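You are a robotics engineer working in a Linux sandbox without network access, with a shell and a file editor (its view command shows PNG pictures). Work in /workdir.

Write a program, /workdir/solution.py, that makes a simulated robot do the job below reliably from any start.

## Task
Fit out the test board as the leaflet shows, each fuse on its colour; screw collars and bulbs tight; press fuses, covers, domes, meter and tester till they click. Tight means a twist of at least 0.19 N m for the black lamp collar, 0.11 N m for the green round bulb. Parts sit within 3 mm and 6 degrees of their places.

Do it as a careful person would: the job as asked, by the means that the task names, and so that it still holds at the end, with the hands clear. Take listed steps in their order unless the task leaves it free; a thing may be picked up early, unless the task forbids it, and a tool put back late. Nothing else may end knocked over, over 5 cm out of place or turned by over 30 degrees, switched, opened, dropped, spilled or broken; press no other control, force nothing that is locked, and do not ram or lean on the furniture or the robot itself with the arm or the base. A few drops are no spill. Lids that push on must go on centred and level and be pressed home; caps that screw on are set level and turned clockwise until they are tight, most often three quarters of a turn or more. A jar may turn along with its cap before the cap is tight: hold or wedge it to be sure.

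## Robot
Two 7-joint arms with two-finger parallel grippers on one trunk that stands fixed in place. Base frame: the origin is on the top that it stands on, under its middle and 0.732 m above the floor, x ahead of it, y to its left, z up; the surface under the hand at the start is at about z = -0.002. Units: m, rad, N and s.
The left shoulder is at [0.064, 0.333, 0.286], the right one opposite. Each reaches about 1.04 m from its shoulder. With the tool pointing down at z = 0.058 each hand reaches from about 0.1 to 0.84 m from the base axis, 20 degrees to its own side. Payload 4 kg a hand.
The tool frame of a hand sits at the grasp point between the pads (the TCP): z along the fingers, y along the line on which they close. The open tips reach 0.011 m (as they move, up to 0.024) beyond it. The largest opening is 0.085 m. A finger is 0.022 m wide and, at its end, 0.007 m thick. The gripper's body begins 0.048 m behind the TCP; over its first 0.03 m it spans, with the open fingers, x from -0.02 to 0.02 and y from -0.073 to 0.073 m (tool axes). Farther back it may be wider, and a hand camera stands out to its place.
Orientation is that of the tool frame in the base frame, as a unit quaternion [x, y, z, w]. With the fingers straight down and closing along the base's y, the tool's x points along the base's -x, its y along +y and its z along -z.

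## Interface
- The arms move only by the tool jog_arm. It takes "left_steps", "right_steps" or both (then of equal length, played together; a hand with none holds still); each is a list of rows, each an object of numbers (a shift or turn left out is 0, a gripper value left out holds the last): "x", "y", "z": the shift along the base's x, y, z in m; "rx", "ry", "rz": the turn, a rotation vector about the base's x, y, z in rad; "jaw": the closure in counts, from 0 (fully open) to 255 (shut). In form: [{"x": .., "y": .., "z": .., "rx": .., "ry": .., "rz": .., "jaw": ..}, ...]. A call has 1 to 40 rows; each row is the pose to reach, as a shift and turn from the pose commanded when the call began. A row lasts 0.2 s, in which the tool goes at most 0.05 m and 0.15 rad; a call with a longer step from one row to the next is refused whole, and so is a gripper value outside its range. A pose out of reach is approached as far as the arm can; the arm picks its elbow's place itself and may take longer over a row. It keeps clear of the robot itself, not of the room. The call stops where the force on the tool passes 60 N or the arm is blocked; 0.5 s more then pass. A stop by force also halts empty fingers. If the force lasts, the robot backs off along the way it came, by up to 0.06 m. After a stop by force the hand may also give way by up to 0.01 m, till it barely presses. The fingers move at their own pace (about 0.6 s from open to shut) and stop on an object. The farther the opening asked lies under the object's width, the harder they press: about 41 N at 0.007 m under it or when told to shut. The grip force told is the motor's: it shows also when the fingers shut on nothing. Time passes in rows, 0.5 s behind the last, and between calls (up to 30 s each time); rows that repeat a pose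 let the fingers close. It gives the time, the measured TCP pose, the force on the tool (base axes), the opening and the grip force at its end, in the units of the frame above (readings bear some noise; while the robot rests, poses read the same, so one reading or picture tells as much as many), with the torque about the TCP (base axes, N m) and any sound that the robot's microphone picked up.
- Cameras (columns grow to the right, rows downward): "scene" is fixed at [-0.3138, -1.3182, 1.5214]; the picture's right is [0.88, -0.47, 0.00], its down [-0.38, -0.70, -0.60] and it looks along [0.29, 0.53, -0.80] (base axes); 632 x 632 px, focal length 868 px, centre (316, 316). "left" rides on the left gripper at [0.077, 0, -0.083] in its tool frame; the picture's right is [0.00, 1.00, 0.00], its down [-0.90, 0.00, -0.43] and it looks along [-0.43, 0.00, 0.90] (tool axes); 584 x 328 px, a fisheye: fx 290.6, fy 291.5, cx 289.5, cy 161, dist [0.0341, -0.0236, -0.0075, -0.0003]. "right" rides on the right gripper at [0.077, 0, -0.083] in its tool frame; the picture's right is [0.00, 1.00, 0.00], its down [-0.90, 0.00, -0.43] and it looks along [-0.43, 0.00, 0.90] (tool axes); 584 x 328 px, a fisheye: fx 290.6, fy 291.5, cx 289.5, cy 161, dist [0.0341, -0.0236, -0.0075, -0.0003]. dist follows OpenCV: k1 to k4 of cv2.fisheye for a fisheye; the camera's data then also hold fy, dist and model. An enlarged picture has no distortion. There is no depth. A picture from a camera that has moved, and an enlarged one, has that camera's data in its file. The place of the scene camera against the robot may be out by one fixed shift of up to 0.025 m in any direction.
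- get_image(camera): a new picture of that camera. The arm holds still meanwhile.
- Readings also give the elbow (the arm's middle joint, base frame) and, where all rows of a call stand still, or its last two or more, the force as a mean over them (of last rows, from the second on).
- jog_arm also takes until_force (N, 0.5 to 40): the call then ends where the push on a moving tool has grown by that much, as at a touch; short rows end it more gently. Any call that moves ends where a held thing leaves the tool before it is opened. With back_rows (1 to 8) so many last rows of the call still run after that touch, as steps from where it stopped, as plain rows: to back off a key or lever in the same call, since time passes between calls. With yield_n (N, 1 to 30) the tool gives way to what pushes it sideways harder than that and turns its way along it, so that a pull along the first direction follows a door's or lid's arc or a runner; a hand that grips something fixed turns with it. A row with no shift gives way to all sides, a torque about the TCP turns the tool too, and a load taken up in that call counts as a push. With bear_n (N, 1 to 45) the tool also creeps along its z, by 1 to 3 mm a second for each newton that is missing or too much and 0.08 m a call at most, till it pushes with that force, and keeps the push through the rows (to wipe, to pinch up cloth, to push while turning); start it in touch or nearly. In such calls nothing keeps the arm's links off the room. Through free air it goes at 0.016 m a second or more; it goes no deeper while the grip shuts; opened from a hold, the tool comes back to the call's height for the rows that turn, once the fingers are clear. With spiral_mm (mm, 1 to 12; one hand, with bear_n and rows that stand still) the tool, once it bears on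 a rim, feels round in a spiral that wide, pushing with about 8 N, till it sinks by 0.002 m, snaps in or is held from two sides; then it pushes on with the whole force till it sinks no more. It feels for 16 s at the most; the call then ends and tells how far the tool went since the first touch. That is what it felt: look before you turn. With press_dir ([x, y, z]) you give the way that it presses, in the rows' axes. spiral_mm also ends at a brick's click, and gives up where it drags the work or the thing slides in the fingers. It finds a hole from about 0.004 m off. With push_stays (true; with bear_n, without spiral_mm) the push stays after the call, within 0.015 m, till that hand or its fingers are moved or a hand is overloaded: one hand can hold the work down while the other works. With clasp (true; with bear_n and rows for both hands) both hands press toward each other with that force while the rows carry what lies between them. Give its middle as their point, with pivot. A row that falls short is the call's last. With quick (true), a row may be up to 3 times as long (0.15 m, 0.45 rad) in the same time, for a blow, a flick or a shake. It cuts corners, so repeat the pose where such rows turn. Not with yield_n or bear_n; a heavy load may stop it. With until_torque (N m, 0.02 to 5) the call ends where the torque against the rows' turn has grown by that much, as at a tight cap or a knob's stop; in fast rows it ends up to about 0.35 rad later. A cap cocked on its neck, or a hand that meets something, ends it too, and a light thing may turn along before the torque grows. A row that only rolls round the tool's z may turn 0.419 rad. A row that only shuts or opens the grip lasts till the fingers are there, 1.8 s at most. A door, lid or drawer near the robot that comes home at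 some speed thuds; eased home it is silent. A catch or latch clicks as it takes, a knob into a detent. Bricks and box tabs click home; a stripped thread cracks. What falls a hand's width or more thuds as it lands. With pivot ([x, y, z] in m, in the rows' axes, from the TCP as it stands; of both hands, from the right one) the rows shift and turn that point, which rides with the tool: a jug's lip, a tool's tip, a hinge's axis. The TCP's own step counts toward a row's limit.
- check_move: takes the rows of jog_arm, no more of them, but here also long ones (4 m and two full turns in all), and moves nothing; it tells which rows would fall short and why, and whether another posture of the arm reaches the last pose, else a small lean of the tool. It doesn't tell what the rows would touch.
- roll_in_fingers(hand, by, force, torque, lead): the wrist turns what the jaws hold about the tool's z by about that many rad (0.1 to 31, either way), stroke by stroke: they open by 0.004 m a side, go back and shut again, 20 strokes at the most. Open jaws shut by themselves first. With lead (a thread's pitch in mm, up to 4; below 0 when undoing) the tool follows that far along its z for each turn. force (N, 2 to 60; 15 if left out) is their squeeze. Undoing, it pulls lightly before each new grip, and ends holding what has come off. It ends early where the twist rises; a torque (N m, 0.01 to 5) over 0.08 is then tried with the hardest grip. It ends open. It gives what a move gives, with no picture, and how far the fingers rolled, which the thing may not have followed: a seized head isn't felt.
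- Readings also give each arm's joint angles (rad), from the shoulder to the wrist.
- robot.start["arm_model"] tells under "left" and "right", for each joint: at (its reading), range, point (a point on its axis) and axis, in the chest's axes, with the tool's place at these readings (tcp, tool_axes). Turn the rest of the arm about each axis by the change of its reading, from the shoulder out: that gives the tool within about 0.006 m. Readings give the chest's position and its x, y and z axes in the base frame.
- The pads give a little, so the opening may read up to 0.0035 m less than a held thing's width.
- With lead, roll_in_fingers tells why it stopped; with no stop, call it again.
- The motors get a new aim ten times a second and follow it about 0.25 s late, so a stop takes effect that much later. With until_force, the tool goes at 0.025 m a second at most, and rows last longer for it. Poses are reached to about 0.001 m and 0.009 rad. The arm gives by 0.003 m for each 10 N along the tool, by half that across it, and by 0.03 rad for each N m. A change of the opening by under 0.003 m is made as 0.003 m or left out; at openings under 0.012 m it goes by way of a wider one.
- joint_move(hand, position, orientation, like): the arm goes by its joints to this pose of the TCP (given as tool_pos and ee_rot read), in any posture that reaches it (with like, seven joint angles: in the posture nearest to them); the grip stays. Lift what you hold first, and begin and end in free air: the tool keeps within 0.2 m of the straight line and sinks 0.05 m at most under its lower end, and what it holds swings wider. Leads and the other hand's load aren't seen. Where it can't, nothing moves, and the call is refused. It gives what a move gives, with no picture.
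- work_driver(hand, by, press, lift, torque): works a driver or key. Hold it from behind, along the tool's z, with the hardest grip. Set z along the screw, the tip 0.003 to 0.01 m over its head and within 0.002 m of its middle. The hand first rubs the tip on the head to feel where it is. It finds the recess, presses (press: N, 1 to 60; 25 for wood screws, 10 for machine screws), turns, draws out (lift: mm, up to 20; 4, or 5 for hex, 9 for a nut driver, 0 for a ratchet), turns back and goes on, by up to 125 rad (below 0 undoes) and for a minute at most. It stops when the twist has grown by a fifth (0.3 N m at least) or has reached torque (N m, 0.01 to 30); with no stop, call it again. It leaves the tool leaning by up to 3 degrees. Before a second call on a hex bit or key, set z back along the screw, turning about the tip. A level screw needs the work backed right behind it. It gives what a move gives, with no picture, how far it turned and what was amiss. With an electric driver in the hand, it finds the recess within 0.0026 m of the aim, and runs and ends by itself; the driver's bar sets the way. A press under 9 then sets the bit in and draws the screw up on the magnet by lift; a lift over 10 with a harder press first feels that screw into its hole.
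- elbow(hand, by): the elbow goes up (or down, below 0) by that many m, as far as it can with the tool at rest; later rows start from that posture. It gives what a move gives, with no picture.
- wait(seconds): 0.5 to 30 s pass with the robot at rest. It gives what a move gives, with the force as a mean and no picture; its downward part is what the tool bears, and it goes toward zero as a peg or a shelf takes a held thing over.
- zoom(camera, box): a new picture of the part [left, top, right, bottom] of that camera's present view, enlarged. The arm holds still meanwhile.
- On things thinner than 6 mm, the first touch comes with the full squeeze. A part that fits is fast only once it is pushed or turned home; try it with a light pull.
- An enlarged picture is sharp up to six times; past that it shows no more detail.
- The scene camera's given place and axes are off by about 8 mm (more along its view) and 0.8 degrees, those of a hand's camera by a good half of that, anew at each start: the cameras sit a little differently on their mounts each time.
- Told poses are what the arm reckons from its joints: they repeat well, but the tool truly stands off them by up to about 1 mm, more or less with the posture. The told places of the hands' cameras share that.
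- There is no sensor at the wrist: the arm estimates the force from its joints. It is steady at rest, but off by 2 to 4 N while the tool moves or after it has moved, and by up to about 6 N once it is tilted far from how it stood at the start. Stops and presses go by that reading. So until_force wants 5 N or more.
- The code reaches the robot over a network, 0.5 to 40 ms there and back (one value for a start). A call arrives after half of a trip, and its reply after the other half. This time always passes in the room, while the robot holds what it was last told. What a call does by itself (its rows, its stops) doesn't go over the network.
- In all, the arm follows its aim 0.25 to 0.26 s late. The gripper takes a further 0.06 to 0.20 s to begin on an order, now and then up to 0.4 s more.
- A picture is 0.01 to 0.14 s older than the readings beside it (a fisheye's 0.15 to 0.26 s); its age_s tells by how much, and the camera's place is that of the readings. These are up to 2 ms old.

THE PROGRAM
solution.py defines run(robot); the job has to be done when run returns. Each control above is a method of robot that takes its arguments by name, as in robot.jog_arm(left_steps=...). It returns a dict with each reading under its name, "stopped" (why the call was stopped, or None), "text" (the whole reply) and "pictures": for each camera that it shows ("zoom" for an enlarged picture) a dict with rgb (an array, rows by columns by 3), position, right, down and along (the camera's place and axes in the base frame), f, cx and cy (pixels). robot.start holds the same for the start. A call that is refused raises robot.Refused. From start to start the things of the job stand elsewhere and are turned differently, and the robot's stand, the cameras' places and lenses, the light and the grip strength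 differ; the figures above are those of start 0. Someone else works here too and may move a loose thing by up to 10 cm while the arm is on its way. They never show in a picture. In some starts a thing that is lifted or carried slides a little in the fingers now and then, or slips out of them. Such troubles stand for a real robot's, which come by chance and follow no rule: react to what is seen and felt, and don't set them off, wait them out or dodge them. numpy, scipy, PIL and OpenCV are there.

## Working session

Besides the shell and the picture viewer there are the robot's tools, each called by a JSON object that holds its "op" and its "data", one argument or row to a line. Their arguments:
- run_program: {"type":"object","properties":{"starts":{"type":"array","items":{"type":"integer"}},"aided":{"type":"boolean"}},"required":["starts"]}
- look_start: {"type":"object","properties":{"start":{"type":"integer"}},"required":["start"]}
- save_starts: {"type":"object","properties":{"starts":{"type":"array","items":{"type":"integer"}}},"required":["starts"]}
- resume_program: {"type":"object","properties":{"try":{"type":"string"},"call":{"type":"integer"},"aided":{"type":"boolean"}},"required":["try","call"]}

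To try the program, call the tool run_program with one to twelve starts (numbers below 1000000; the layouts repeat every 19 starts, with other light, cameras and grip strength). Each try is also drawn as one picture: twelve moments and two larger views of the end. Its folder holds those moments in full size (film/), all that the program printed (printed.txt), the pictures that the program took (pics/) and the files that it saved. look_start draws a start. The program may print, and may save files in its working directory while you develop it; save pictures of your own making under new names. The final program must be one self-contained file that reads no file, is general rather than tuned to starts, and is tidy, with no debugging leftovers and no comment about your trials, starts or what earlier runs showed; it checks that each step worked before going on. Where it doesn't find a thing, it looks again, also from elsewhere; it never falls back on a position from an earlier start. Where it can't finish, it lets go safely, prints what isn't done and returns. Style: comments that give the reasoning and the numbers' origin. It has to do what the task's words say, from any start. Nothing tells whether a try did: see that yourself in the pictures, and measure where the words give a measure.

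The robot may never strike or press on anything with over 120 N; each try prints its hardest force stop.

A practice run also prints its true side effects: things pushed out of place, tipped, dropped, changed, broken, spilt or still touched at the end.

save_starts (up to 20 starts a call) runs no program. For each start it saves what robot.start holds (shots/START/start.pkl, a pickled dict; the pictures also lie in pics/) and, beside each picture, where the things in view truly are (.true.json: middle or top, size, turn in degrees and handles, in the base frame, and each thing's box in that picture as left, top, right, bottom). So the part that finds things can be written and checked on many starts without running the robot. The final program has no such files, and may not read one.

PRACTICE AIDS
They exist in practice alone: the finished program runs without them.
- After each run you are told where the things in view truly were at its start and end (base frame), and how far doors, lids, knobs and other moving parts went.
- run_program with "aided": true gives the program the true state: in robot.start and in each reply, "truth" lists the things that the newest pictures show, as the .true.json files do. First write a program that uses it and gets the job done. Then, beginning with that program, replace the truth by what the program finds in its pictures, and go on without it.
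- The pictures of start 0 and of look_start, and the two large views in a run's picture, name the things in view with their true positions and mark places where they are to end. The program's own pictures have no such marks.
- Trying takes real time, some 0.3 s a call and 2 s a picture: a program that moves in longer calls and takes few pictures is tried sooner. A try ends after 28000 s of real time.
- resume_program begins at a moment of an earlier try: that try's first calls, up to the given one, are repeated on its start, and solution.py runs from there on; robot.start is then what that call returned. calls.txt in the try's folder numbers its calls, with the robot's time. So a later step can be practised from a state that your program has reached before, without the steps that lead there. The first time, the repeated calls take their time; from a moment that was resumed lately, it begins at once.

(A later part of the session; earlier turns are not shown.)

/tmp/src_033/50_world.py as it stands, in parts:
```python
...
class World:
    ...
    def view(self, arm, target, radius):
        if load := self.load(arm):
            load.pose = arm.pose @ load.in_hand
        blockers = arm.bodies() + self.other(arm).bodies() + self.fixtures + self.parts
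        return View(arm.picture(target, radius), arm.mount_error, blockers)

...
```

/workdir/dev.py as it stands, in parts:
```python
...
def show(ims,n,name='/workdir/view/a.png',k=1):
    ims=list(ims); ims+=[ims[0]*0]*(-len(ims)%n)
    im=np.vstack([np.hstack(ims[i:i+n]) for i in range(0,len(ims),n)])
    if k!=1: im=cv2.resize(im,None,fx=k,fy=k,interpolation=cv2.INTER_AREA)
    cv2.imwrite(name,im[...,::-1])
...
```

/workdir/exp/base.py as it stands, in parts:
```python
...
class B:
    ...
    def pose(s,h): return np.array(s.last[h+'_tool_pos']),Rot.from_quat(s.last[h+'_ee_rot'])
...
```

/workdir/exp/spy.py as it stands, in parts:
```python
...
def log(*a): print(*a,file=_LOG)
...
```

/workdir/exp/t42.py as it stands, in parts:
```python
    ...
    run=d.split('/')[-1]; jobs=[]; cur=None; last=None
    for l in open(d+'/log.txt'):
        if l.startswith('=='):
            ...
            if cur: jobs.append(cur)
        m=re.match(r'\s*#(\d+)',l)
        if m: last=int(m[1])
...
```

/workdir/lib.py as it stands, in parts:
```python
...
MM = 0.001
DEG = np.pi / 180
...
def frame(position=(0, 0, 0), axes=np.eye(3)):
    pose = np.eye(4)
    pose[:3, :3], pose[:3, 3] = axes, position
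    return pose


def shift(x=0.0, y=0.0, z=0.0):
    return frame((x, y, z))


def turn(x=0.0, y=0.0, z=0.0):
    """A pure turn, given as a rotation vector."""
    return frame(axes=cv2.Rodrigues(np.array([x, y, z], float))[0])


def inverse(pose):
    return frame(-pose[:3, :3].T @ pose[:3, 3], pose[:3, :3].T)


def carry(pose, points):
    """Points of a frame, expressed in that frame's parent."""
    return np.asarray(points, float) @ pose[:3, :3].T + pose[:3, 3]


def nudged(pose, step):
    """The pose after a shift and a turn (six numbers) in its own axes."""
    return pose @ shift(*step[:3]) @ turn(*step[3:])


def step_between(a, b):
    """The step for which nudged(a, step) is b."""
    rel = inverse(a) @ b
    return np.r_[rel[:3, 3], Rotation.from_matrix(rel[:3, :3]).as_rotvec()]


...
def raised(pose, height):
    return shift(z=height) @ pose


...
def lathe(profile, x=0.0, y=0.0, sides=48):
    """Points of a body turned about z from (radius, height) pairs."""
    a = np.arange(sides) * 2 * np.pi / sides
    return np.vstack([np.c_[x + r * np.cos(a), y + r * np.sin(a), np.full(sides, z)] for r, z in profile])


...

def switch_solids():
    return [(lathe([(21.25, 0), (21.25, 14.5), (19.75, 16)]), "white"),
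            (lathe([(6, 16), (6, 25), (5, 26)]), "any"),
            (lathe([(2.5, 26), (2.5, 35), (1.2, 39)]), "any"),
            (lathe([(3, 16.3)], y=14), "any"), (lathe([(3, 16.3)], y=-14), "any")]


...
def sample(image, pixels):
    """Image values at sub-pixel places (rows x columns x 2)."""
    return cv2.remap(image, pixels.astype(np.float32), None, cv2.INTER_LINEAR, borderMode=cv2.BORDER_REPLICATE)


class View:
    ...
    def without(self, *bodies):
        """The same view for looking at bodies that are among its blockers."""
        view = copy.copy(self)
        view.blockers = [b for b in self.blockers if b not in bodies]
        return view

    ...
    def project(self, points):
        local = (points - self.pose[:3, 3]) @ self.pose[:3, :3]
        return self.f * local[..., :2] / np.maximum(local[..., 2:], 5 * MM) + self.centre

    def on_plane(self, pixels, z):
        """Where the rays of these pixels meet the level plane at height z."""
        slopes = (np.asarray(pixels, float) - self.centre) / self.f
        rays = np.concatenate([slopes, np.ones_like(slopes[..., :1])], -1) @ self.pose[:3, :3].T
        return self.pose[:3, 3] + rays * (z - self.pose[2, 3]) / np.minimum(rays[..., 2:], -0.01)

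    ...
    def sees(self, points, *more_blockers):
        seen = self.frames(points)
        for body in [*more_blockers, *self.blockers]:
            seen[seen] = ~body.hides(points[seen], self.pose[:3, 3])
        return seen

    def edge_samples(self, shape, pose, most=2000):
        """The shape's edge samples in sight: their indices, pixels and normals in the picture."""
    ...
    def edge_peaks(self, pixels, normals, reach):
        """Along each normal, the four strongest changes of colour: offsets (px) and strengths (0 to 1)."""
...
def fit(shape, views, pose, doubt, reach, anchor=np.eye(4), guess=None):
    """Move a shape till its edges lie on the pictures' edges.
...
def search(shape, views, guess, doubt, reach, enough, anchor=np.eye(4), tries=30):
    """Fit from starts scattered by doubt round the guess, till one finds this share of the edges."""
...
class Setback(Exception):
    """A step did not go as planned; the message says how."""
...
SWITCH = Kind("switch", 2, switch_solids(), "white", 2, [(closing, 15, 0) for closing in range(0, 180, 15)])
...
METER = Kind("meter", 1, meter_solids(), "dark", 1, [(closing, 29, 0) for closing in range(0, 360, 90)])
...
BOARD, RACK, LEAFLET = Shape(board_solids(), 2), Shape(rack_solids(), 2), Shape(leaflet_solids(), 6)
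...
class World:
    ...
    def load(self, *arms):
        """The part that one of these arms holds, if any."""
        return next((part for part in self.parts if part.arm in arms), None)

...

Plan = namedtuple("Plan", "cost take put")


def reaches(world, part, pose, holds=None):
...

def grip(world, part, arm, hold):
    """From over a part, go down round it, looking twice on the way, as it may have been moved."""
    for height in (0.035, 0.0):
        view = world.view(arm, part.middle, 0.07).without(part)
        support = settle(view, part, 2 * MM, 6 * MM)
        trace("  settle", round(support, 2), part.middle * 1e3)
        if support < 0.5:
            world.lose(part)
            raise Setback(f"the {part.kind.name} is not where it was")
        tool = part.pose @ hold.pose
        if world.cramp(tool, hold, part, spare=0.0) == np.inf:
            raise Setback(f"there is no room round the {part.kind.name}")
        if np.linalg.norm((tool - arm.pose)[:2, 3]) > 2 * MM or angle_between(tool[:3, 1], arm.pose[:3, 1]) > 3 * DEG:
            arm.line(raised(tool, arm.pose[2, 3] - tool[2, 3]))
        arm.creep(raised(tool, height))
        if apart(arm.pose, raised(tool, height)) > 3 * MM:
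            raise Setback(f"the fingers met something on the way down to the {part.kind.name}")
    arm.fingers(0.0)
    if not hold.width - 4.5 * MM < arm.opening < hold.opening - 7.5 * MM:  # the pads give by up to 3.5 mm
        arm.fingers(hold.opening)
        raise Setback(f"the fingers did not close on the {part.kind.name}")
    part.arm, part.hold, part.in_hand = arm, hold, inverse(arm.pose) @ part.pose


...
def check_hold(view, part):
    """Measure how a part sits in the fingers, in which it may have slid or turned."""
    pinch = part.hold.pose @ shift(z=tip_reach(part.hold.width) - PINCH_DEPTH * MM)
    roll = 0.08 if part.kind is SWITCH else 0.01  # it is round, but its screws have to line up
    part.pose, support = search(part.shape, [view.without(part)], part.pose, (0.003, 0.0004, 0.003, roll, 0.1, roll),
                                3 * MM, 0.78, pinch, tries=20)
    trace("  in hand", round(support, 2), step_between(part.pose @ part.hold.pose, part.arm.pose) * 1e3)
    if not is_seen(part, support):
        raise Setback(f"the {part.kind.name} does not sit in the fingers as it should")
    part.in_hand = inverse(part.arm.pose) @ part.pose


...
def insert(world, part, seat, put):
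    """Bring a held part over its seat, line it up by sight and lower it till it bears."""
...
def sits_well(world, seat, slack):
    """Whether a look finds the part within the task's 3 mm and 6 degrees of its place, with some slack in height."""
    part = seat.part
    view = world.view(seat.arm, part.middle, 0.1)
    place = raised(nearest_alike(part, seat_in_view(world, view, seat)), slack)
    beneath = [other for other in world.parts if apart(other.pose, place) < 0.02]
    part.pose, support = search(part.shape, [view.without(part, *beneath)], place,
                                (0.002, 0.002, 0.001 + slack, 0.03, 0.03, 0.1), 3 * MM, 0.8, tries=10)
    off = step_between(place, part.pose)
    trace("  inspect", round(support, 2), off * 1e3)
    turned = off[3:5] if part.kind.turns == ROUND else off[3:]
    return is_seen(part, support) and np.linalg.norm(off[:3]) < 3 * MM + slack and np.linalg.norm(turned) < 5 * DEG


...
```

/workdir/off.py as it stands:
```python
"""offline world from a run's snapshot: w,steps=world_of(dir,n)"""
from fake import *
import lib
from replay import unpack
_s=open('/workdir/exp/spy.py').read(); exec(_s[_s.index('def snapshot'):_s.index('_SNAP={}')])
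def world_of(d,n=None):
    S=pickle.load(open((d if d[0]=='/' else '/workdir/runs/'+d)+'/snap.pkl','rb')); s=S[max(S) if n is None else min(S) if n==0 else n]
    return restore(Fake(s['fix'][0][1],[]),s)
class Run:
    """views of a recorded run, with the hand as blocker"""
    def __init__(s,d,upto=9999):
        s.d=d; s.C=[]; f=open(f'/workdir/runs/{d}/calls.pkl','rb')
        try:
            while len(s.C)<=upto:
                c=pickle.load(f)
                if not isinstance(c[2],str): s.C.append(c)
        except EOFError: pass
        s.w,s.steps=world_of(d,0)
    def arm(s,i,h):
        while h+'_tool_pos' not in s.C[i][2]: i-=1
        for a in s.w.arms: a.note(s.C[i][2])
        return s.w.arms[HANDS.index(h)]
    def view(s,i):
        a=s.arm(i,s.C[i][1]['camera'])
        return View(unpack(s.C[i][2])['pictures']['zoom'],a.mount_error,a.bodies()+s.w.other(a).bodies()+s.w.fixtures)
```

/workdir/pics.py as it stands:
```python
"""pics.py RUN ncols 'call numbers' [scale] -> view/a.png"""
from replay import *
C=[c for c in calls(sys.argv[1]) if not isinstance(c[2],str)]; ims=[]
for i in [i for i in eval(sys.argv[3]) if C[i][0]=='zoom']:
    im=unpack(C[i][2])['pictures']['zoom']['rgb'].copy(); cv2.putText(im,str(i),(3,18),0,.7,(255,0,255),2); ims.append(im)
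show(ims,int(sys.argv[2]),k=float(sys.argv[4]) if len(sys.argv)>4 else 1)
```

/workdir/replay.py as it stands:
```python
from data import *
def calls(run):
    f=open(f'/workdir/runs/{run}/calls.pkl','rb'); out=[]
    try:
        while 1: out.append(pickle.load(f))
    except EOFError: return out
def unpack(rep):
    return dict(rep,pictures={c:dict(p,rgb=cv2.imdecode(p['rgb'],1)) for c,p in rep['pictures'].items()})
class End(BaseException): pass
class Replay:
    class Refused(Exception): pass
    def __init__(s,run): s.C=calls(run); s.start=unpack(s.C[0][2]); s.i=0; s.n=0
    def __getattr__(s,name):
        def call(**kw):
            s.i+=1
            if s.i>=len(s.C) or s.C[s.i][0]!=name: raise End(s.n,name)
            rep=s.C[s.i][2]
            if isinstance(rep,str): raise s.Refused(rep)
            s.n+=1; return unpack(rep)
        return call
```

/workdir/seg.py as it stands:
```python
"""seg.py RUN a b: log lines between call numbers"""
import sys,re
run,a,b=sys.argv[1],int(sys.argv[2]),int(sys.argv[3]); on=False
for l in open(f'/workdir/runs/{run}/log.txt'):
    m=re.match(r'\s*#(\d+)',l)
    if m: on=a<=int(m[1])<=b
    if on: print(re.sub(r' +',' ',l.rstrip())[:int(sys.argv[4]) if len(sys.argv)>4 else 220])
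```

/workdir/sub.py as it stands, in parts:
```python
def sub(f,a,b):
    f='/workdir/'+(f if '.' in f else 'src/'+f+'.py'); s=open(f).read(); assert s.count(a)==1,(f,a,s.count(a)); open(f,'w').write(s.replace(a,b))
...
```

```bash
cd /workdir && python3 - <<'E'
from sub import *
sub('80_handling','''def grip(world, part, arm, hold):''','''def heed_screws(view, part):
    """Turn a switch's pose till its screws cover most brass. By edges alone, it can end a screw's radius off."""
    if part.kind is SWITCH:
        poses = [part.pose @ turn(z=degrees * DEG) for degrees in sorted(range(-90, 90), key=abs)]
        heads = np.array([carry(pose, SCREW_HEADS) for pose in poses])
        seen = view.without(part).sees(heads.reshape(-1, 3), part).reshape(heads.shape[:2])
        cold = sample(view.hues, view.project(heads))[..., 1]
        part.pose = poses[np.argmin(np.sum((cold - np.median(cold)) * seen, 1))]


def grip(world, part, arm, hold):''')
sub('80_handling','''Plan = namedtuple("Plan", "cost take put")
''','''Plan = namedtuple("Plan", "cost take put")
SCREW_HEADS = np.vstack([lathe([(r, 16.3) for r in (1.5, 2.2, 2.8)], y=y, sides=12) for y in SCREW_Y]) * MM
''')
sub('15_things','''def switch_solids():
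    return [(lathe([(21.25, 0), (21.25, 14.5), (19.75, 16)]), "white"),
            (lathe([(6, 16), (6, 25), (5, 26)]), "any"),
            (lathe([(2.5, 26), (2.5, 35), (1.2, 39)]), "any"),
            (lathe([(3, 16.3)], y=14), "any"), (lathe([(3, 16.3)], y=-14), "any")]
''','''SCREW_Y = (-14.0, 14.0)


def switch_solids():
    return [(lathe([(21.25, 0), (21.25, 14.5), (19.75, 16)]), "white"),
            (lathe([(6, 16), (6, 25), (5, 26)]), "any"),
            (lathe([(2.5, 26), (2.5, 35), (1.2, 39)]), "any")] + [(lathe([(3, 16.3)], y=y), "any") for y in SCREW_Y]
''')
sub('80_handling','''            raise Setback(f"the {part.kind.name} is not where it was")
''','''            raise Setback(f"the {part.kind.name} is not where it was")
        heed_screws(view, part)
''')
sub('80_handling','''    roll = 0.08 if part.kind is SWITCH else 0.01  # it is round, but its screws have to line up
    part.pose, support = search(part.shape, [view.without(part)], part.pose, (0.003, 0.0004, 0.003, roll, 0.1, roll),''','''    part.pose, support = search(part.shape, [view.without(part)], part.pose, (0.003, 0.0004, 0.003, 0.01, 0.1, 0.01),''')
sub('80_handling','''in the fingers as it should")
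''','''in the fingers as it should")
    heed_screws(view, part)
''')
sub('85_job','''    off = step_between(place, part.pose)
''','''    heed_screws(view, part)
    off = step_between(place, part.pose)
''')
E
cat src/50_world.py src/60_moves.py
```

```text
# ----------------------------------------------------------------------------
# What is where, and how a hand can get at it
# ----------------------------------------------------------------------------

BOARD, RACK, LEAFLET = Shape(board_solids(), 2), Shape(rack_solids(), 2), Shape(leaflet_solids(), 6)
WALL, OTHER_WORK, PADS = Shape(wall_solids(), 12), Shape(other_work_solids(), 50), Shape(pad_solids(), 1)
HOVER = 0.07  # a lift that takes the tips, or a held part, over everything that lies on the bench
TALLEST = 0.05  # what lies on the bench is lower than this, and may have been moved
CELL = 4 * MM
Reach = namedtuple("Reach", "cost arm hold part_pose joints")  # the joints are those at the hover height


class Part(Body):
    def __init__(self, kind, pose, askew=False):
        super().__init__(kind.shape, pose)
        self.kind, self.askew, self.fitted = kind, askew, False
        self.tries = Counter()  # per arm and per hold, so that what has failed is not just repeated
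        self.offers, self.trail = Counter(), []  # how often it was offered to each seat, and where it was laid down
        self.arm = self.hold = self.in_hand = None  # who holds it, how, and its pose in that tool's frame


class World:
    def __init__(self, robot):
        self.arms = [Arm(robot, hand) for hand in HANDS]
        self.board, self.lost = None, {}  # of each kind, the part that went missing last
        self.swivels = itertools.cycle((0, 0, 0, 1.5, -1.5, 0.7, -0.7))  # so that no search repeats an earlier one
        self.wall = Body(WALL, shift(0.52))  # till the real one is found, the hands stay this near
        self.bench = 0.0  # its height is within a centimetre of this till the board is found
        self.fixtures, self.parts = [Body(stand_shape(), np.eye(4)), self.wall], []
        self.steps = leaflet_steps(FUSES)

    def cells(self):
        """A grid over the work area: the bench's depth, and 0.6 m or so to each side of the board."""
        x, y = np.meshgrid(np.arange(-0.4, 0.425, CELL), np.arange(-0.605, 0.66, CELL), indexing="ij")
        return carry(self.board.pose, np.dstack([x, y, 0 * x]))

    def covered(self, bodies):
        """Which cells lie under these bodies."""
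        under = [body.hides(self.cells.reshape(-1, 3), body.middle + 10 * UP) for body in bodies]
        return np.any(under, 0).reshape(self.cells.shape[:2])

    def lose(self, part):
        """Strike off a part that is not, or may not be, as it was thought to lie."""
        self.parts.remove(part)
        self.lost[part.kind] = part

    def add(self, part):
        """Note a part. If it has been found again, what was tried with it still counts."""
        known = self.lost.pop(part.kind, part)
        part.tries, part.offers, part.trail = known.tries, known.offers, known.trail
        self.parts.append(part)

    def lacking(self):
        """The kinds of which fewer parts are known than the leaflet lists."""
        return [kind for kind in KINDS if sum(part.kind is kind for part in self.parts) < kind.count]

    def unfitted(self):
        """The kinds of which a part may still lie about."""
        return [kind for kind in KINDS if sum(part.kind is kind and part.fitted for part in self.parts) < kind.count]

    def loose(self):
        return [part for part in self.parts if not part.fitted and not part.arm]

    def low_fixtures(self):
        """What a part may come to lie on."""
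        return [body for body in self.fixtures if body.shape in (BOARD, RACK)]

    def has_place_for(self, part):
        """Whether a part can rest so: sunk into nothing and, if askew, leaning on something."""
        points, doubt = carry(part.pose, part.shape.spot), 8 * MM
        return (points[:, 2].min() > self.bench - doubt and self.room(part.middle[None], doubt) > 2 * MM
                and (not part.askew or self.room(points, doubt) < doubt))

    def was_left_on_seat(self, part):
        """Whether a part is of a kind that has gone missing, and stands on a seat of its own."""
        return part.kind in self.lost and any(
            apart(self.board.pose @ seat.pose, part.pose) < 16 * MM
            for step in self.steps for seat in step if seat.kind is part.kind and not seat.part)

    def other(self, arm):
        return self.arms[1 - self.arms.index(arm)]

    def load(self, *arms):
        """The part that one of these arms holds, if any."""
        return next((part for part in self.parts if part.arm in arms), None)

    def view(self, arm, target, radius):
        if load := self.load(arm):
            load.pose = arm.pose @ load.in_hand
        blockers = arm.bodies() + self.other(arm).bodies() + self.fixtures + self.parts
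        return View(arm.picture(target, radius), arm.mount_error, blockers)

    def room(self, points, limit, but=None, more=()):
        """How near the points come to anything that stands on the bench, up to limit."""
        low, high = points.min(0) - limit, points.max(0) + limit
        for body in [*self.fixtures, *self.parts, *more]:
            middle = body.middle
            if body is not but and np.linalg.norm(np.clip(middle, low, high) - middle) < body.shape.radius:
                limit = min(limit, body.distance(points, max(limit, 0)))
        return limit

    def cramp(self, tool, hold, part, spare=1 * MM):
        """A cost for how closely things stand round a hand that is open over a part; inf if it has no room."""
        fingers, rest = (carry(tool, points) for points in hand_points(round(hold.opening / MM)))
        if fingers[:, 2].min() < self.bench + spare or rest[:, 2].min() < self.bench + 6 * spare:
            return np.inf
        cost = 0.0
        for points, least, ample in ((fingers, 2 * spare - 1 * MM, 6 * MM), (rest, 6 * spare, 30 * MM)):
            room = self.room(points, ample, part)
            if room < least:
                return np.inf
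            cost += 1.5 * (1 - room / ample)
        return cost

    def reach(self, arm, hold, part, place, most=np.inf):
        """The easiest way for an arm to have this hold on a part at a place; None if all cost more than most."""
        options, best = [], None
        for pose in part.kind.alike(place) if most > 0 else ():
            tool = pose @ hold.pose
            slant = 3 * np.arccos(np.clip(-tool[2, 2], -1, 1)) + 6 * abs(tool[2, 1])
            if slant < min(most, 5.5) and tool[2, 2] < -0.3:
                joints, cost = posture(arm.hand, raised(tool, HOVER))
                if joints is not None:
                    options.append(Reach(cost + slant + 0.1 * abs(joints[6]), arm, hold, pose, joints))
        for option in sorted(options, key=lambda option: option.cost):
            if option.cost >= most:
                break
            tool = option.part_pose @ hold.pose
            joints, cost = posture(arm.hand, tool, option.joints)
            if joints is not None and np.abs(joints - option.joints)[4:].max() < 0.8:
                cost += option.cost + self.cramp(tool, hold, part)
                if cost < most and self.can_come_down(option, joints, part):
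                    best, most = option._replace(cost=cost), cost - 0.2
        return best

    def can_come_down(self, reach, low_joints, part):
        """Whether hand and arm have room from the hover height down, with the other arm parked."""
        other, tool = self.other(reach.arm), reach.part_pose @ reach.hold.pose
        forearm = np.vstack([carry(links(reach.arm.hand, joints)[1].pose, LINKS[1].spot)
                             for joints in (reach.joints, low_joints)])
        both = np.vstack([forearm, carry(raised(tool, HOVER), hand_points(round(FULLY_OPEN / MM))[1])])
        return (self.room(forearm, 15 * MM) >= 15 * MM
                and all(link.distance(both, 15 * MM) >= 15 * MM for link in links(other.hand, other.park_joints))
                and all(self.cramp(raised(tool, HOVER * k / 3), reach.hold, part) < np.inf for k in (1, 2, 3)))

    def way_room(self, arm, start, end):
        """The least room, up to 25 mm, that hand, forearm and load have between two postures."""
        load, others, room = self.load(arm), self.other(arm).bodies(), 25 * MM
        riding = np.vstack(hand_points(round(arm.opening / MM)))[::3]
        if load:
            riding = np.vstack([riding, carry(load.in_hand, load.shape.spot[::10])])
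        steps = np.linspace(start, end, int(np.abs(end - start).max() / 0.05) + 2)
        for joints in np.vstack([steps[k::4] for k in range(4)]):  # a blocked way shows early in coarse steps
            elbow, wrist, tool = arm_frames(arm.hand, joints)
            points = np.vstack([carry(tool, riding), carry(wrist @ shift(z=-FOREARM), LINKS[1].spot)])
            room = min(self.room(points, room, load, others), points[:, 2].min() - self.bench - TALLEST)
            if room <= 0:
                break
        return room

    def route(self, arm, goal):
        """A clear way to a posture, as the postures to pass: straight, or else higher, or else by detours."""
        start = arm.joints
        needed = max(0.7 * min(self.way_room(arm, q, q) for q in (start, goal)), 1 * MM)

        def above(joints, height):
            return posture(arm.hand, raised(arm_frames(arm.hand, joints)[2], height), joints)[0]

        def clear(*way):
            return all(q is not None for q in way) and all(self.way_room(arm, *leg) >= needed for leg in zip(way, way[1:]))

        vias = [[]] + [[above(q, height) for q in ends]
                       for height in (0.05, 0.12, 0.25) for ends in ([start], [goal], [start, goal])]
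        for via in vias:
            if clear(start, *via, goal):
                return [start, *via, goal]
        # Grow ways from both ends in turn, by ever wilder steps, till two of them can be joined.
        chance, these, those = np.random.default_rng(0), [[goal]], [[start]]
        for wildness in np.linspace(0.2, 0.9, 1000):
            these, those = those, these
            way = these[int(len(these) * chance.random() ** 2)]
            via = way[-1] + chance.random() * (those[0][0] - way[-1]) + wildness * chance.normal(size=7)
            via = np.clip(via, 0.15 - JOINT_LIMIT, JOINT_LIMIT - 0.15)
            if via[3] > 0.3 and clear(way[-1], via):  # the elbow stays bent
                these.append([*way, via])
                rest = min(those, key=lambda other: np.linalg.norm(other[-1] - via))
                if clear(via, rest[-1]):
                    return (these[-1] + rest[::-1])[::1 if way[0] is start else -1]
        raise Setback("no clear way there")


# ----------------------------------------------------------------------------
# Getting about
# ----------------------------------------------------------------------------

OVERVIEW = 0.55  # from this height one picture takes in half of the work area


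def draw_in(arm):
    """Bring a hand up and toward its shoulder, as it may start close to the wall or the leaflet."""
    outward = unit((arm.pose[:3, 3] - SHOULDER[arm.hand]) * (1, 1, 0))
    arm.line(frame(SHOULDER[arm.hand] + 0.33 * outward + 0.12 * UP, arm.pose[:3, :3]))


def stages(hand, start, end):
    """Postures that cut a swing into legs which joint_move takes as they are, by half its limits."""
    path = np.array([arm_frames(hand, joints)[2][:3, 3] for joints in np.linspace(start, end, 9)])
    bulge = np.linalg.norm(path - np.linspace(path[0], path[-1], 9), axis=1).max()
    if bulge < 0.1 and path[:, 2].min() > path[[0, -1], 2].min() - 0.025:
        return [end]
    return stages(hand, start, (start + end) / 2) + stages(hand, (start + end) / 2, end)


def swing_to(world, arm, joints, pose):
    way = world.route(arm, joints)
    vias = sum((stages(arm.hand, *leg) for leg in zip(way, way[1:])), [])
    for via, following in zip(vias, vias[1:]):
        arm.swing(via)
        if np.abs(arm.joints - via).max() > 0.3 and world.way_room(arm, arm.joints, following) <= 0:
            raise Setback("the arm has taken another posture than planned")
    arm.swing(joints, pose)


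def park(world, arm):
    if not arm.parked:
        swing_to(world, arm, arm.park_joints, arm.park_pose)


def travel(world, arm, joints, pose):
    park(world, world.other(arm))
    swing_to(world, arm, joints, pose)


def go_look(world, arm, target, distance, lean=CAMERA_LEAN, swivel=0.0):
    """Aim a hand's camera at a point from about this distance, tool lean and turn about the vertical."""
    outward = np.arctan2(*(target - SHOULDER[arm.hand])[1::-1])
    options = []
    for more_lean, more_swivel, stretch in itertools.product(
            np.arange(-30, 76, 15) * DEG, np.arange(-180, 180, 30) * DEG, (1, 1.3, 1.7)):
        pose = pointing(outward + np.pi + swivel + more_swivel, lean + more_lean)
        pose[:3, 3] = target - carry(pose @ CAMERA, (0, 0, distance * stretch))
        joints, cost = posture(arm.hand, pose, arm.joints)
        if joints is not None:
            options.append((cost + 2 * abs(more_lean) + abs(more_swivel) + 2 * stretch, joints, pose))
    for _, joints, pose in sorted(options, key=lambda option: option[0]):
        eye, spot = carry(pose, CAMERA[:3, 3]), target[None] + 0.02 * UP
        hidden = any(body.hides(spot, eye)[0] for body in world.fixtures if body is not world.board)
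        if not hidden and world.way_room(arm, joints, joints) > 20 * MM:
            return travel(world, arm, joints, pose)
    raise Setback("no place to look from")


def look_at(world, target, distance, swivel):
    """Look down on a point with the arm that gets there more easily, and return that arm."""
    first, second = sorted(world.arms, key=lambda arm: np.linalg.norm(target - SHOULDER[arm.hand]) + 0.1 * arm.parked)
    with suppress(Setback):
        go_look(world, first, target, distance, swivel=swivel)
        return first
    go_look(world, second, target, distance, swivel=swivel)
    return second
```

```bash
cd /workdir && python3 seg.py 033_start186 270 318 170 | grep -v zoom
```

```text
 #270 500.9 jog_arm r {'until_force': 8.0, 'rows': 9, 'dz': -34.8} [ 474.3 -289.5 36.6] F [0.8, 1.2, -0.5] Tz 0.04 w 60.9 0.0
 #271 502.7 jog_arm r {'rows': 2, 'dz': 0.0} [ 474.5 -289.4 36.9] F [0.8, 1.4, -0.7] Tz 0.02 w 50.1 45.5
 #272 504.2 jog_arm r {'rows': 5, 'dz': 70.0} [ 474.3 -289.8 106.2] F [-0.7, 0.3, 1.3] Tz -0.12 w 50.1 45.8
 #273 508.9 joint_move r {} [ 367.9 -237.6 123.3] F [-0.2, 0.0, 0.2] Tz 0.0 w 50.1 45.5
 in hand 0.99 [-0.35 -0.11 -0.79 -4.03 4.91 -0. ]
 board 0.77 [0.04 2.35 0.02]
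 #275 510.4 jog_arm r {'rows': 4, 'dz': -45.2} [ 367.9 -236. 78.4] F [-1.3, 1.2, -0.3] Tz 0.11 w 50.1 45.3
 in hand 0.93 [-0.29 -0.17 -1.1 -0.83 7.12 -2.61]
 board 0.78 [0.55 1.46 1.32]
 #277 511.8 jog_arm r {'until_force': 8.0, 'rows': 7, 'dz': -24.4} [ 368.8 -235.6 72.5] F [-1.7, 0.3, 0.3] Tz 0.08 w 50.1 45.3 stopped in row 3 (right hand): touch
 lowered [ 0.3 1.1 16.37]
 #278 512.9 jog_arm r {'rows': 3, 'dz': 7.6} [ 368.2 -236.5 79.9] F [-1.4, -0.5, -1.1] Tz -0.09 w 50.1 45.6
 in hand 0.95 [-0.12 -0.07 -0.88 0.15 6.1 -3.59]
 board 0.79 [0.45 1.22 1.38]
 #280 514.4 jog_arm r {'until_force': 8.0, 'rows': 8, 'dz': -26.2} [ 368.8 -236.2 72.3] F [-2.6, 0.5, 1.3] Tz 0.03 w 50.1 45.2 stopped in row 4 (right hand): touch
 lowered [-0.01 -0.53 16.33]
 #281 515.5 jog_arm r {'rows': 3, 'dz': 7.7} [ 369. -235.8 80.4] F [-2.7, 0.0, -2.0] Tz -0.06 w 50.1 46.2
 in hand 0.97 [ 0.34 -0.08 -1.25 1.03 4.55 -3.93]
 board 0.79 [0.77 1.17 1.17]
 #283 516.9 jog_arm r {'until_force': 8.0, 'rows': 8, 'dz': -25.8} [ 368.9 -235.4 72.2] F [-0.9, 1.0, 0.0] Tz 0.03 w 50.1 46.0 stopped in row 4 (right hand): touch
 lowered [-0.24 0.4 16.07]
 #284 518.0 jog_arm r {'rows': 3, 'dz': 7.9} [ 368.5 -235.7 79.8] F [0.8, -0.1, -2.1] Tz -0.11 w 50.1 45.4
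 in hand 0.95 [ 0.28 -0.25 -0.99 1.69 1.65 -4. ]
 board 0.79 [0.77 1.19 1.13]
 #286 519.5 jog_arm r {'until_force': 8.0, 'rows': 8, 'dz': -26.3} [ 368.9 -235.6 72.4] F [1.1, 0.1, 0.5] Tz 0.02 w 50.1 46.1 stopped in row 4 (right hand): touch
 lowered [ 0.17 -0.17 16.57]
 #287 520.6 jog_arm r {'rows': 3, 'dz': 7.4} [ 368.8 -235.4 79.3] F [0.7, 1.1, -2.3] Tz -0.12 w 50.1 45.8
 in hand 0.96 [ 0.07 -0.26 -0.72 1.83 -0.12 -3.74]
 board 0.78 [0.81 1.46 1.21]
 #289 522.0 jog_arm r {'until_force': 8.0, 'rows': 8, 'dz': -26.2} [ 368.9 -235.1 72.3] F [1.2, 2.5, 2.1] Tz 0.01 w 50.1 45.9 stopped in row 4 (right hand): touch
 lowered [-0.01 0.44 16.66]
 #290 523.1 jog_arm r {'rows': 3, 'dz': 7.3} [ 368.6 -235.3 79.2] F [1.0, 0.9, -2.1] Tz 0.04 w 50.1 45.7
SETBACK the meter does not go in
CHECKPOINT 290 cpu 63 real 760
 #291 524.0 jog_arm r {'rows': 2, 'dz': 0.0} [ 368.6 -235.3 79.2] F [0.9, 0.9, -2.1] Tz 0.04 w 50.1 46.0
 #292 525.5 jog_arm r {'rows': 5, 'dz': 70.0} [ 368.3 -235.8 149.7] F [-0.8, 1.3, -1.9] Tz -0.06 w 50.1 45.8
== meter right lean 0 cost 0 0.28 to None
 #293 531.1 joint_move r {} [390.6 -59.1 107.1] F [-0.6, 0.3, 0.1] Tz 0.05 w 50.1 46.3
 in hand 0.97 [-0.09 0.15 -1.11 1.12 -4.37 -1.97]
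 #295 532.5 jog_arm r {'rows': 4, 'dz': -39.6} [391.2 -59. 67.8] F [0.2, 1.3, 0.3] Tz 0.06 w 50.1 46.0
 #296 534.8 jog_arm r {'until_force': 8.0, 'rows': 9, 'dz': -31.0} [391.1 -59.5 37.2] F [-0.7, 1.7, 1.9] Tz 0.14 w 50.1 45.5
 #297 535.9 jog_arm r {'rows': 2, 'dz': 0.0} [391.1 -59.5 37.1] F [-0.8, 1.6, 2.0] Tz 0.13 w 60.0 0.2
 #298 537.4 jog_arm r {'rows': 5, 'dz': 70.0} [390.7 -58.8 107.1] F [-0.7, 1.4, 0.6] Tz -0.1 w 60.0 0.1
 identify 0 meter 0.9 [394.32 -59.66 12.67]
 identify 1 meter 0.55 [394.32 -59.66 12.67]
 identify 2 None 0.0 [394.32 -59.66 12.67]
FOUND meter [390.03 -59.78 10.21] 0 False
CHECKPOINT 300 cpu 66 real 781
== meter right lean 0 cost 0.07 0.26 to [ 52. 135.]
 #301 540.6 jog_arm r {'rows': 2, 'dz': 0.0} [390.7 -58.9 106.9] F [-0.7, 1.4, 0.6] Tz -0.09 w 60.0 0.0
 #302 550.5 joint_move r {} [389.8 -59.6 106.1] F [-0.6, 1.0, -0.1] Tz 0.02 w 60.0 0.2
 settle 0.93 [389.13 -59.8 10.11]
 #305 553.2 jog_arm r {'until_force': 8.0, 'rows': 10, 'dz': -35.1} [389.2 -59.7 70.6] F [0.6, 0.8, 3.5] Tz 0.13 w 60.0 0.0
 settle 0.93 [389.19 -59.72 9.96]
 #307 555.9 jog_arm r {'until_force': 8.0, 'rows': 10, 'dz': -35.1} [389.6 -59.8 36.1] F [-0.5, 1.6, 1.2] Tz 0.06 w 60.0 0.1
 #308 557.0 jog_arm r {'rows': 2, 'dz': 0.0} [389.7 -59.8 36.3] F [-0.4, 1.6, 1.3] Tz 0.06 w 50.1 45.8
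 #309 558.5 jog_arm r {'rows': 5, 'dz': 70.0} [388.9 -59.9 105.9] F [0.8, 0.1, -1.6] Tz -0.04 w 50.1 45.5
 #310 562.8 joint_move r {} [ 367.8 -238. 123.3] F [-0.8, 2.6, -0.7] Tz 0.01 w 50.1 45.5
 in hand 0.99 [ 0.31 0.06 -0.54 3.05 14.31 -2.19]
 board 0.93 [0.24 0.25 0.22]
 #312 564.3 jog_arm r {'rows': 4, 'dz': -45.2} [ 367.6 -237.9 78.2] F [-1.9, 0.1, -0.4] Tz 0.01 w 50.1 45.7
 in hand 0.96 [ 0.24 0. -0.75 1.24 6.88 -3.25]
 board 0.91 [-0. 0.54 0.06]
 #314 566.4 jog_arm r {'until_force': 8.0, 'rows': 8, 'dz': -25.9} [ 368.2 -237.1 55.7] F [0.6, 0.9, 0.8] Tz 0.04 w 50.1 45.3 stopped in row 7 (right hand): touch
 lowered [0.05 0.53 1.18]
 #315 568.9 jog_arm r {'bear_n': 22, 'rows': 10, 'dz': 0.0} [ 368.5 -237.2 54.5] F [-2.3, -1.6, 20.3] Tz 0.02 w 50.1 45.6 heard: snap
 #316 571.4 jog_arm r {'bear_n': 6, 'rows': 10, 'dz': 0.0} [ 368.5 -237.2 54.5] F [0.3, -0.4, 6.0] Tz 0.01 w 50.1 45.6
 #317 572.9 jog_arm r {'rows': 2, 'dz': 0.0} [ 368.4 -237.2 54.4] F [0.8, 0.6, 0.4] Tz 0.01 w 60.0 0.0
 #318 574.4 jog_arm r {'rows': 5, 'dz': 70.0} [ 368.5 -236.8 122.9] F [-0.1, 0.8, 0.7] Tz -0.11 w 60.0 0.0
CHECKPOINT 318 cpu 68 real 822
== tester right lean 18 cost 3.8 1.03 to [52. 50.]
```

```bash
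cd /workdir && cat > exp/t43.py <<'E'
import sys,glob,time; sys.path.insert(0,'/workdir')
from off import *
from lib import *
import lib
lib.trace=lambda *a:None
R=Run('033_start186',320); w,steps=world_of('033_start186',290); R.w=w
seat=steps[4][0]
for i in (274,276,279,282,311,313):
    v=R.view(i); load=w.load(*w.arms); load.pose=load.arm.pose@load.in_hand; v.blockers+=w.parts; v=v.without(w.board)
    doubt=(0.002, 0.002, 0.001, 0.002, 0.002, 0.005); tries=8
    scatter = np.random.default_rng(0).normal(size=(tries, 6)) * doubt * np.linspace(0, 1.5, tries)[:, None] ** 0.5
    print(i)
    for st in scatter[:5]:
        t=time.time(); p,s=fit(BOARD,[v],nudged(w.board.pose@seat.pose,st)@inverse(seat.pose),doubt,2.5*MM,seat.pose,w.board.pose)
        print('  ',round(s,2),(((p - w.board.pose) @ seat.pose)[:3, 3] * 1e3).round(2),(step_between(w.board.pose,p)[3:]*1e3).round(1),round(time.time()-t,2))
E
python3 exp/t43.py; python3 pics.py 033_start186 2 "[276,313]" 1
```

```text
Traceback (most recent call last):
  File "/workdir/exp/t43.py", line 9, in <module>
    v=R.view(i); load=w.load(*w.arms); load.pose=load.arm.pose@load.in_hand; v.blockers+=w.parts; v=v.without(w.board)
                                                 ^^^^^^^^
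AttributeError: 'NoneType' object has no attribute 'arm'
```

View /workdir/view/a.png

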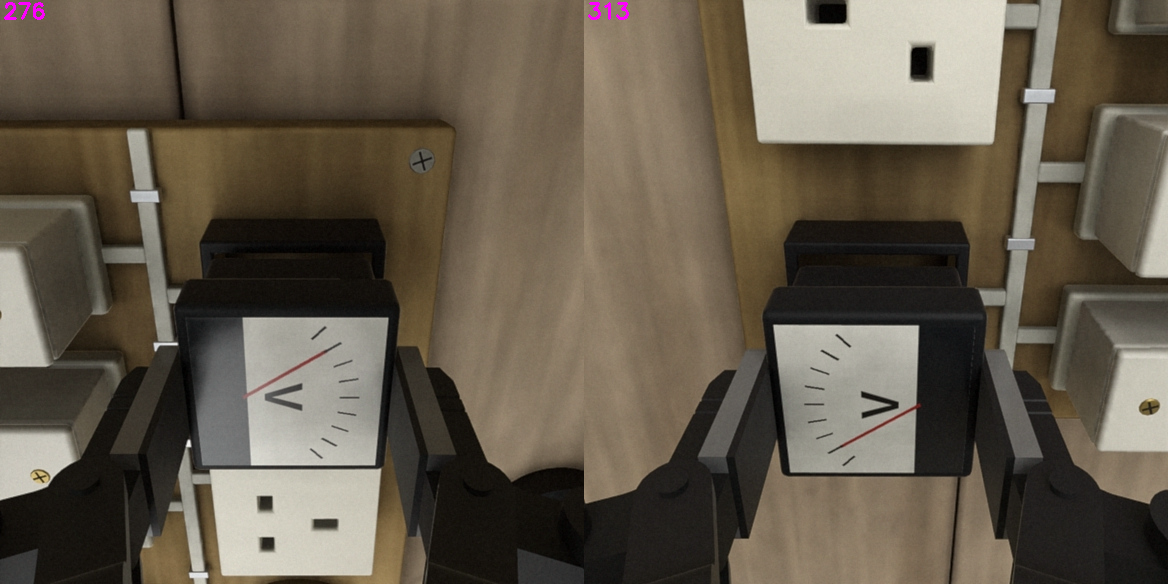

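```bash
cd /workdir && cat > exp/t43.py <<'E'
import sys,glob,time; sys.path.insert(0,'/workdir')
from off import *
from lib import *
import lib
lib.trace=lambda *a:None
R=Run('033_start186',320); w,steps=world_of('033_start186',318); R.w=w
seat=steps[4][0]; ims=[]
for i,low,dz in ((276,277,16.4),(313,316,0)):
    lowp=R.arm(low,'right').pose.copy()
    v=R.view(i); m=[p for p in w.parts if p.kind is METER][0]; m.pose=w.arms[1].pose@inverse(lowp)@raised(w.board.pose@seat.pose,dz*MM); v.blockers+=w.parts; v=v.without(w.board)
    doubt=(0.002, 0.002, 0.001, 0.002, 0.002, 0.005); tries=8
    scatter = np.random.default_rng(0).normal(size=(tries, 6)) * doubt * np.linspace(0, 1.5, tries)[:, None] ** 0.5
    print(i)
    for st in scatter[:6]:
        t=time.time(); p,s=fit(BOARD,[v],nudged(w.board.pose@seat.pose,st)@inverse(seat.pose),doubt,2.5*MM,seat.pose,w.board.pose)
        print('  ',round(s,2),(((p - w.board.pose) @ seat.pose)[:3, 3] * 1e3).round(2),(step_between(w.board.pose,p)[3:]*1e3).round(1),round(time.time()-t,2))
        if not st.any(): p0=p
    if i==276:
      for P in (p0,shift(0,0.5*MM,0)@w.board.pose):
        k=3; im=cv2.resize(v.rgb,None,fx=k,fy=k,interpolation=cv2.INTER_CUBIC); im=(255*(im/255)**0.6).astype('u1')
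        for x,y in v.edge_samples(BOARD,P)[1]: cv2.circle(im,(int((x+.5)*k),int((y+.5)*k)),1,(255,0,255),-1)
        ims.append(im[300:900,:1500])
show(ims,1)
E
python3 exp/t43.py
```

```text
276
   0.78 [0.55 1.45 1.32] [-0.5 -0.5 -0.2] 0.04
   0.78 [0.55 1.45 1.32] [-0.6 -0.5 -0.2] 0.04
   0.78 [0.55 1.45 1.32] [-0.5 -0.5 -0.2] 0.04
   0.78 [0.55 1.46 1.32] [-0.6 -0.5 -0.2] 0.04
   0.78 [0.56 1.45 1.32] [-0.6 -0.5 -0.2] 0.04
   0.78 [0.56 1.45 1.33] [-0.5 -0.5 -0.2] 0.04
313
   0.91 [-0.    0.54  0.06] [0.4 0.6 0.7] 0.03
   0.91 [-0.    0.54  0.06] [0.4 0.6 0.7] 0.03
   0.91 [-0.    0.54  0.06] [0.4 0.6 0.7] 0.03
   0.91 [-0.    0.54  0.06] [0.4 0.6 0.7] 0.03
   0.91 [-0.    0.54  0.06] [0.4 0.6 0.7] 0.03
   0.91 [-0.    0.54  0.06] [0.4 0.6 0.7] 0.03
```

View /workdir/view/a.png

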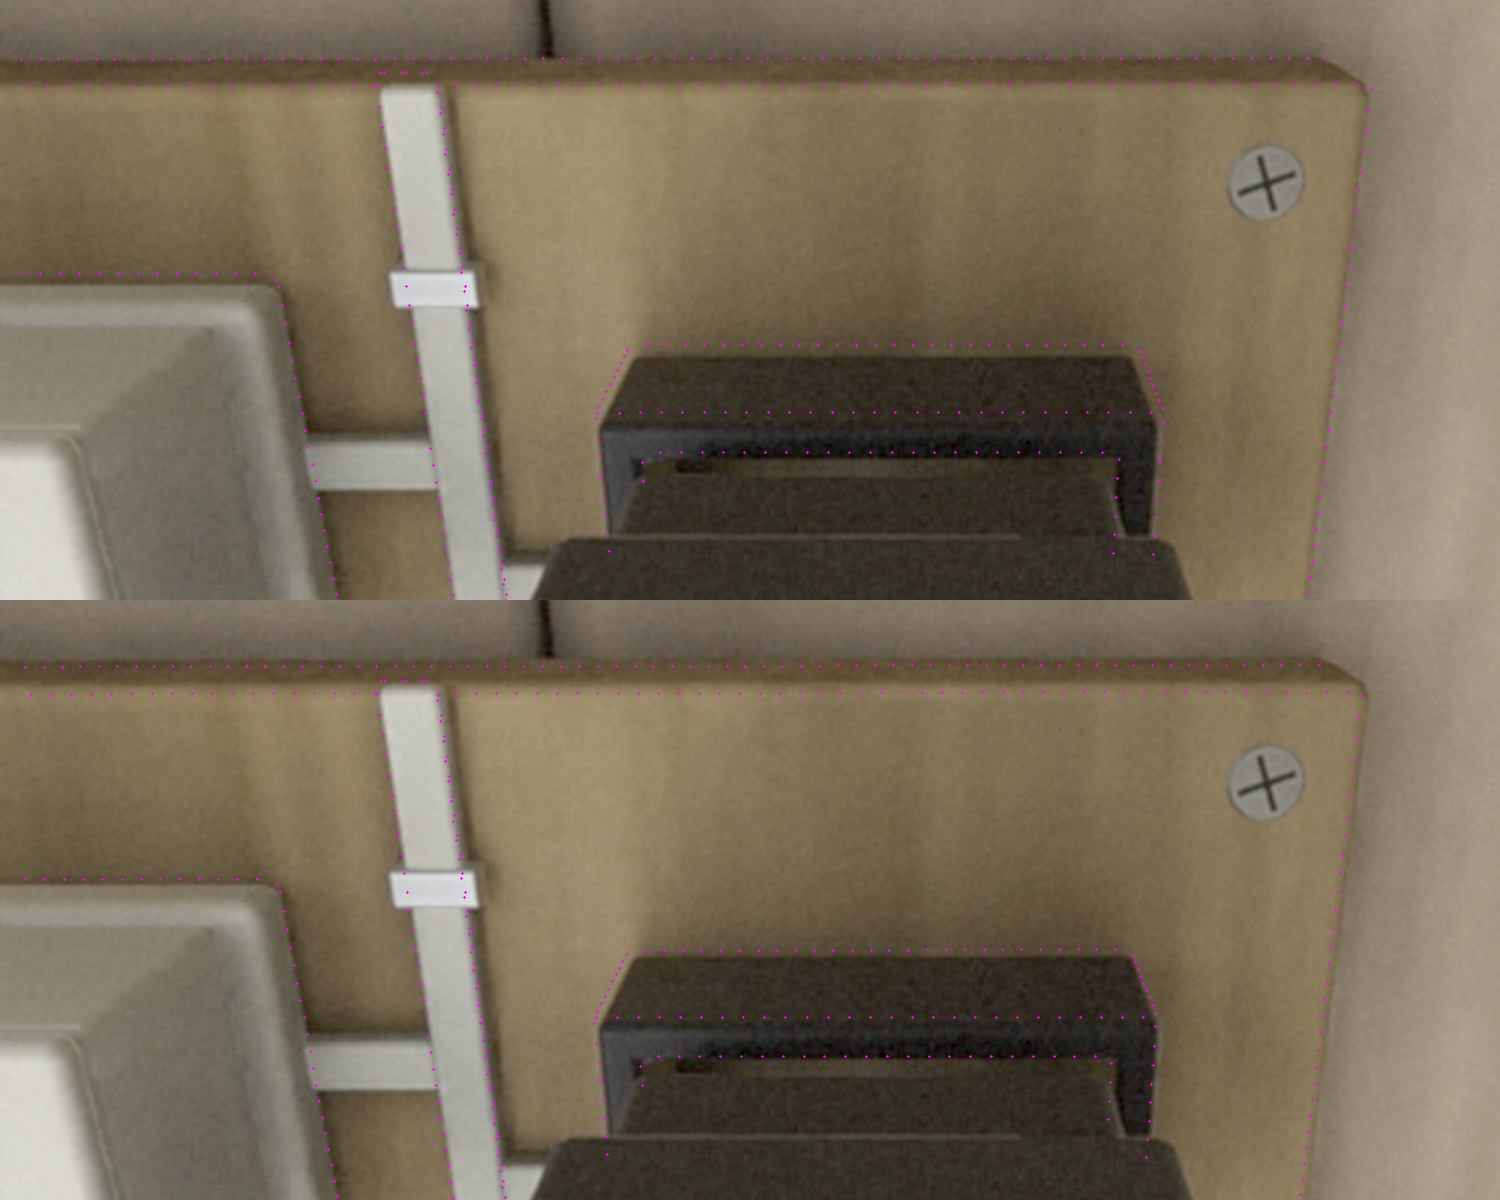

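```bash
cd /workdir && cat > exp/t44.py <<'E'
import sys,glob,time; sys.path.insert(0,'/workdir')
from off import *
from lib import *
import lib
lib.trace=lambda *a:None
B2=copy.copy(BOARD); k=BOARD.solid>0
for a in ('solid','edge','tangent','side_a','side_b','sharp','groove'): setattr(B2,a,getattr(BOARD,a)[k])
for d in sorted(glob.glob('/workdir/runs/'+sys.argv[1])):
    run=d.split('/')[-1]; calls_=[]; last=None
    for l in open(d+'/log.txt'):
        m=re.match(r'\s*#(\d+)',l)
        if m: last=int(m[1])
        if l.strip().startswith('board 0'): calls_.append(last)
    R=Run(run); w=R.w; res={}
    for i in calls_:
        v=R.view(i).without(w.board)
        anchor=frame(carry(inverse(w.board.pose),v.on_plane(v.centre,w.bench+0.02)))
        P,s=fit(B2,[v],w.board.pose,(0.002, 0.002, 0.001, 0.002, 0.002, 0.005),2.5*MM,anchor)
        if s<0.45: continue
        idx,px,nm=v.edge_samples(BOARD,P,10**5); m=BOARD.solid[idx]==0; idx,px,nm=idx[m],px[m],nm[m]
        if len(idx)<10: continue
        e=BOARD.edge[idx]/MM
        for name,ax,val in (('x-',0,-108.5),('x+',0,100),('y-',1,-190),('y+',1,188.5)):
            for z in (0,16):
                m=(abs(e[:,ax]-val)<0.01)&(abs(e[:,2]-z)<0.01)
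                if m.sum()<20: continue
                g=np.sum((v.project(carry(P,BOARD.edge[idx[m]]+np.eye(3)[ax]*MM))-px[m])*nm[m],1)
                pl,st=v.edge_peaks(px[m],nm[m],3*np.abs(g).mean())
                ok=st[:,0]>0.5
                if ok.sum()>10: res.setdefault(name+str(z),[]).append(val+np.median((pl[:,0]/g)[ok]))
    print(run,int(run[9:])%19,' '.join(f"{k}:{np.median(x):.1f}±{(np.percentile(x,80)-np.percentile(x,20))/2:.1f}({len(x)})" for k,x in sorted(res.items())),flush=True)
E
timeout 570 python3 exp/t44.py '033*'
```

```text
033_start155 3 x+0:100.5±0.1(8) x+16:100.6±0.3(16) x-0:-108.4±0.0(3) x-16:-108.0±0.4(28) y+0:187.3±0.0(1) y+16:189.3±0.3(9) y-16:-189.5±0.1(9)
033_start172 1 x+0:100.1±0.1(5) x+16:100.5±0.1(17) x-16:-108.0±0.2(19) y+0:187.1±0.0(1) y+16:189.0±0.3(7) y-0:-188.2±0.2(4) y-16:-189.0±0.5(16)
033_start174 3 x+0:99.7±0.2(7) x+16:100.3±0.3(18) x-0:-106.9±0.1(2) x-16:-108.1±0.7(24) y+0:186.9±0.0(3) y+16:189.1±0.5(11) y-16:-189.4±0.2(9)
033_start183 12 x+0:98.8±0.2(7) x+16:100.4±0.4(14) x-16:-108.0±0.3(22) y+16:189.2±0.1(8) y-0:-189.0±0.4(5) y-16:-189.6±0.6(15)
033_start184 13 x+0:99.0±1.5(9) x+16:100.7±0.7(15) x-0:-107.6±0.2(3) x-16:-108.2±0.3(24) y+0:186.3±0.3(2) y+16:189.0±0.6(6) y-0:-189.0±0.0(1) y-16:-189.5±0.4(12)
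033_start185 14 x+0:100.4±0.3(8) x+16:100.6±0.4(22) x-0:-108.7±0.0(2) x-16:-108.0±1.1(29) y+16:189.1±0.7(13) y-0:-188.3±0.9(9) y-16:-189.7±0.4(19)
033_start186 15 x+0:98.6±0.3(8) x+16:100.0±0.5(21) x-16:-108.2±0.2(21) y+0:187.2±0.0(5) y+16:189.2±0.5(19) y-0:-188.7±0.3(5) y-16:-189.8±0.2(9)
033_start187 16 x+0:99.0±0.2(15) x+16:100.7±0.6(26) x-16:-108.1±0.5(20) y+16:188.9±0.2(8) y-0:-188.7±0.0(2) y-16:-189.1±0.2(15)
033_start188 17 x+0:100.3±0.7(7) x+16:100.7±0.3(14) x-0:-107.3±0.1(2) x-16:-107.9±0.3(29) y+16:189.3±0.3(10) y-16:-188.9±0.4(8)
033_start189 18 x+0:98.9±0.5(9) x+16:100.5±0.6(20) x-0:-108.0±0.1(3) x-16:-108.3±0.4(26) y+16:189.1±0.2(8) y-0:-189.7±0.1(3) y-16:-189.6±0.4(14)
033_start193 3 x+0:99.9±0.4(14) x+16:100.6±0.5(23) x-0:-108.8±0.0(1) x-16:-108.0±1.1(21) y+0:187.4±0.0(3) y+16:189.2±0.5(10) y-0:-189.4±0.6(9) y-16:-189.7±0.3(13)
033_start200 10 x+0:99.6±0.1(6) x+16:100.5±0.3(16) x-16:-107.9±0.6(20) y+0:187.9±0.0(1) y+16:189.0±1.3(12) y-0:-189.2±0.2(8) y-16:-189.7±0.1(8)
```

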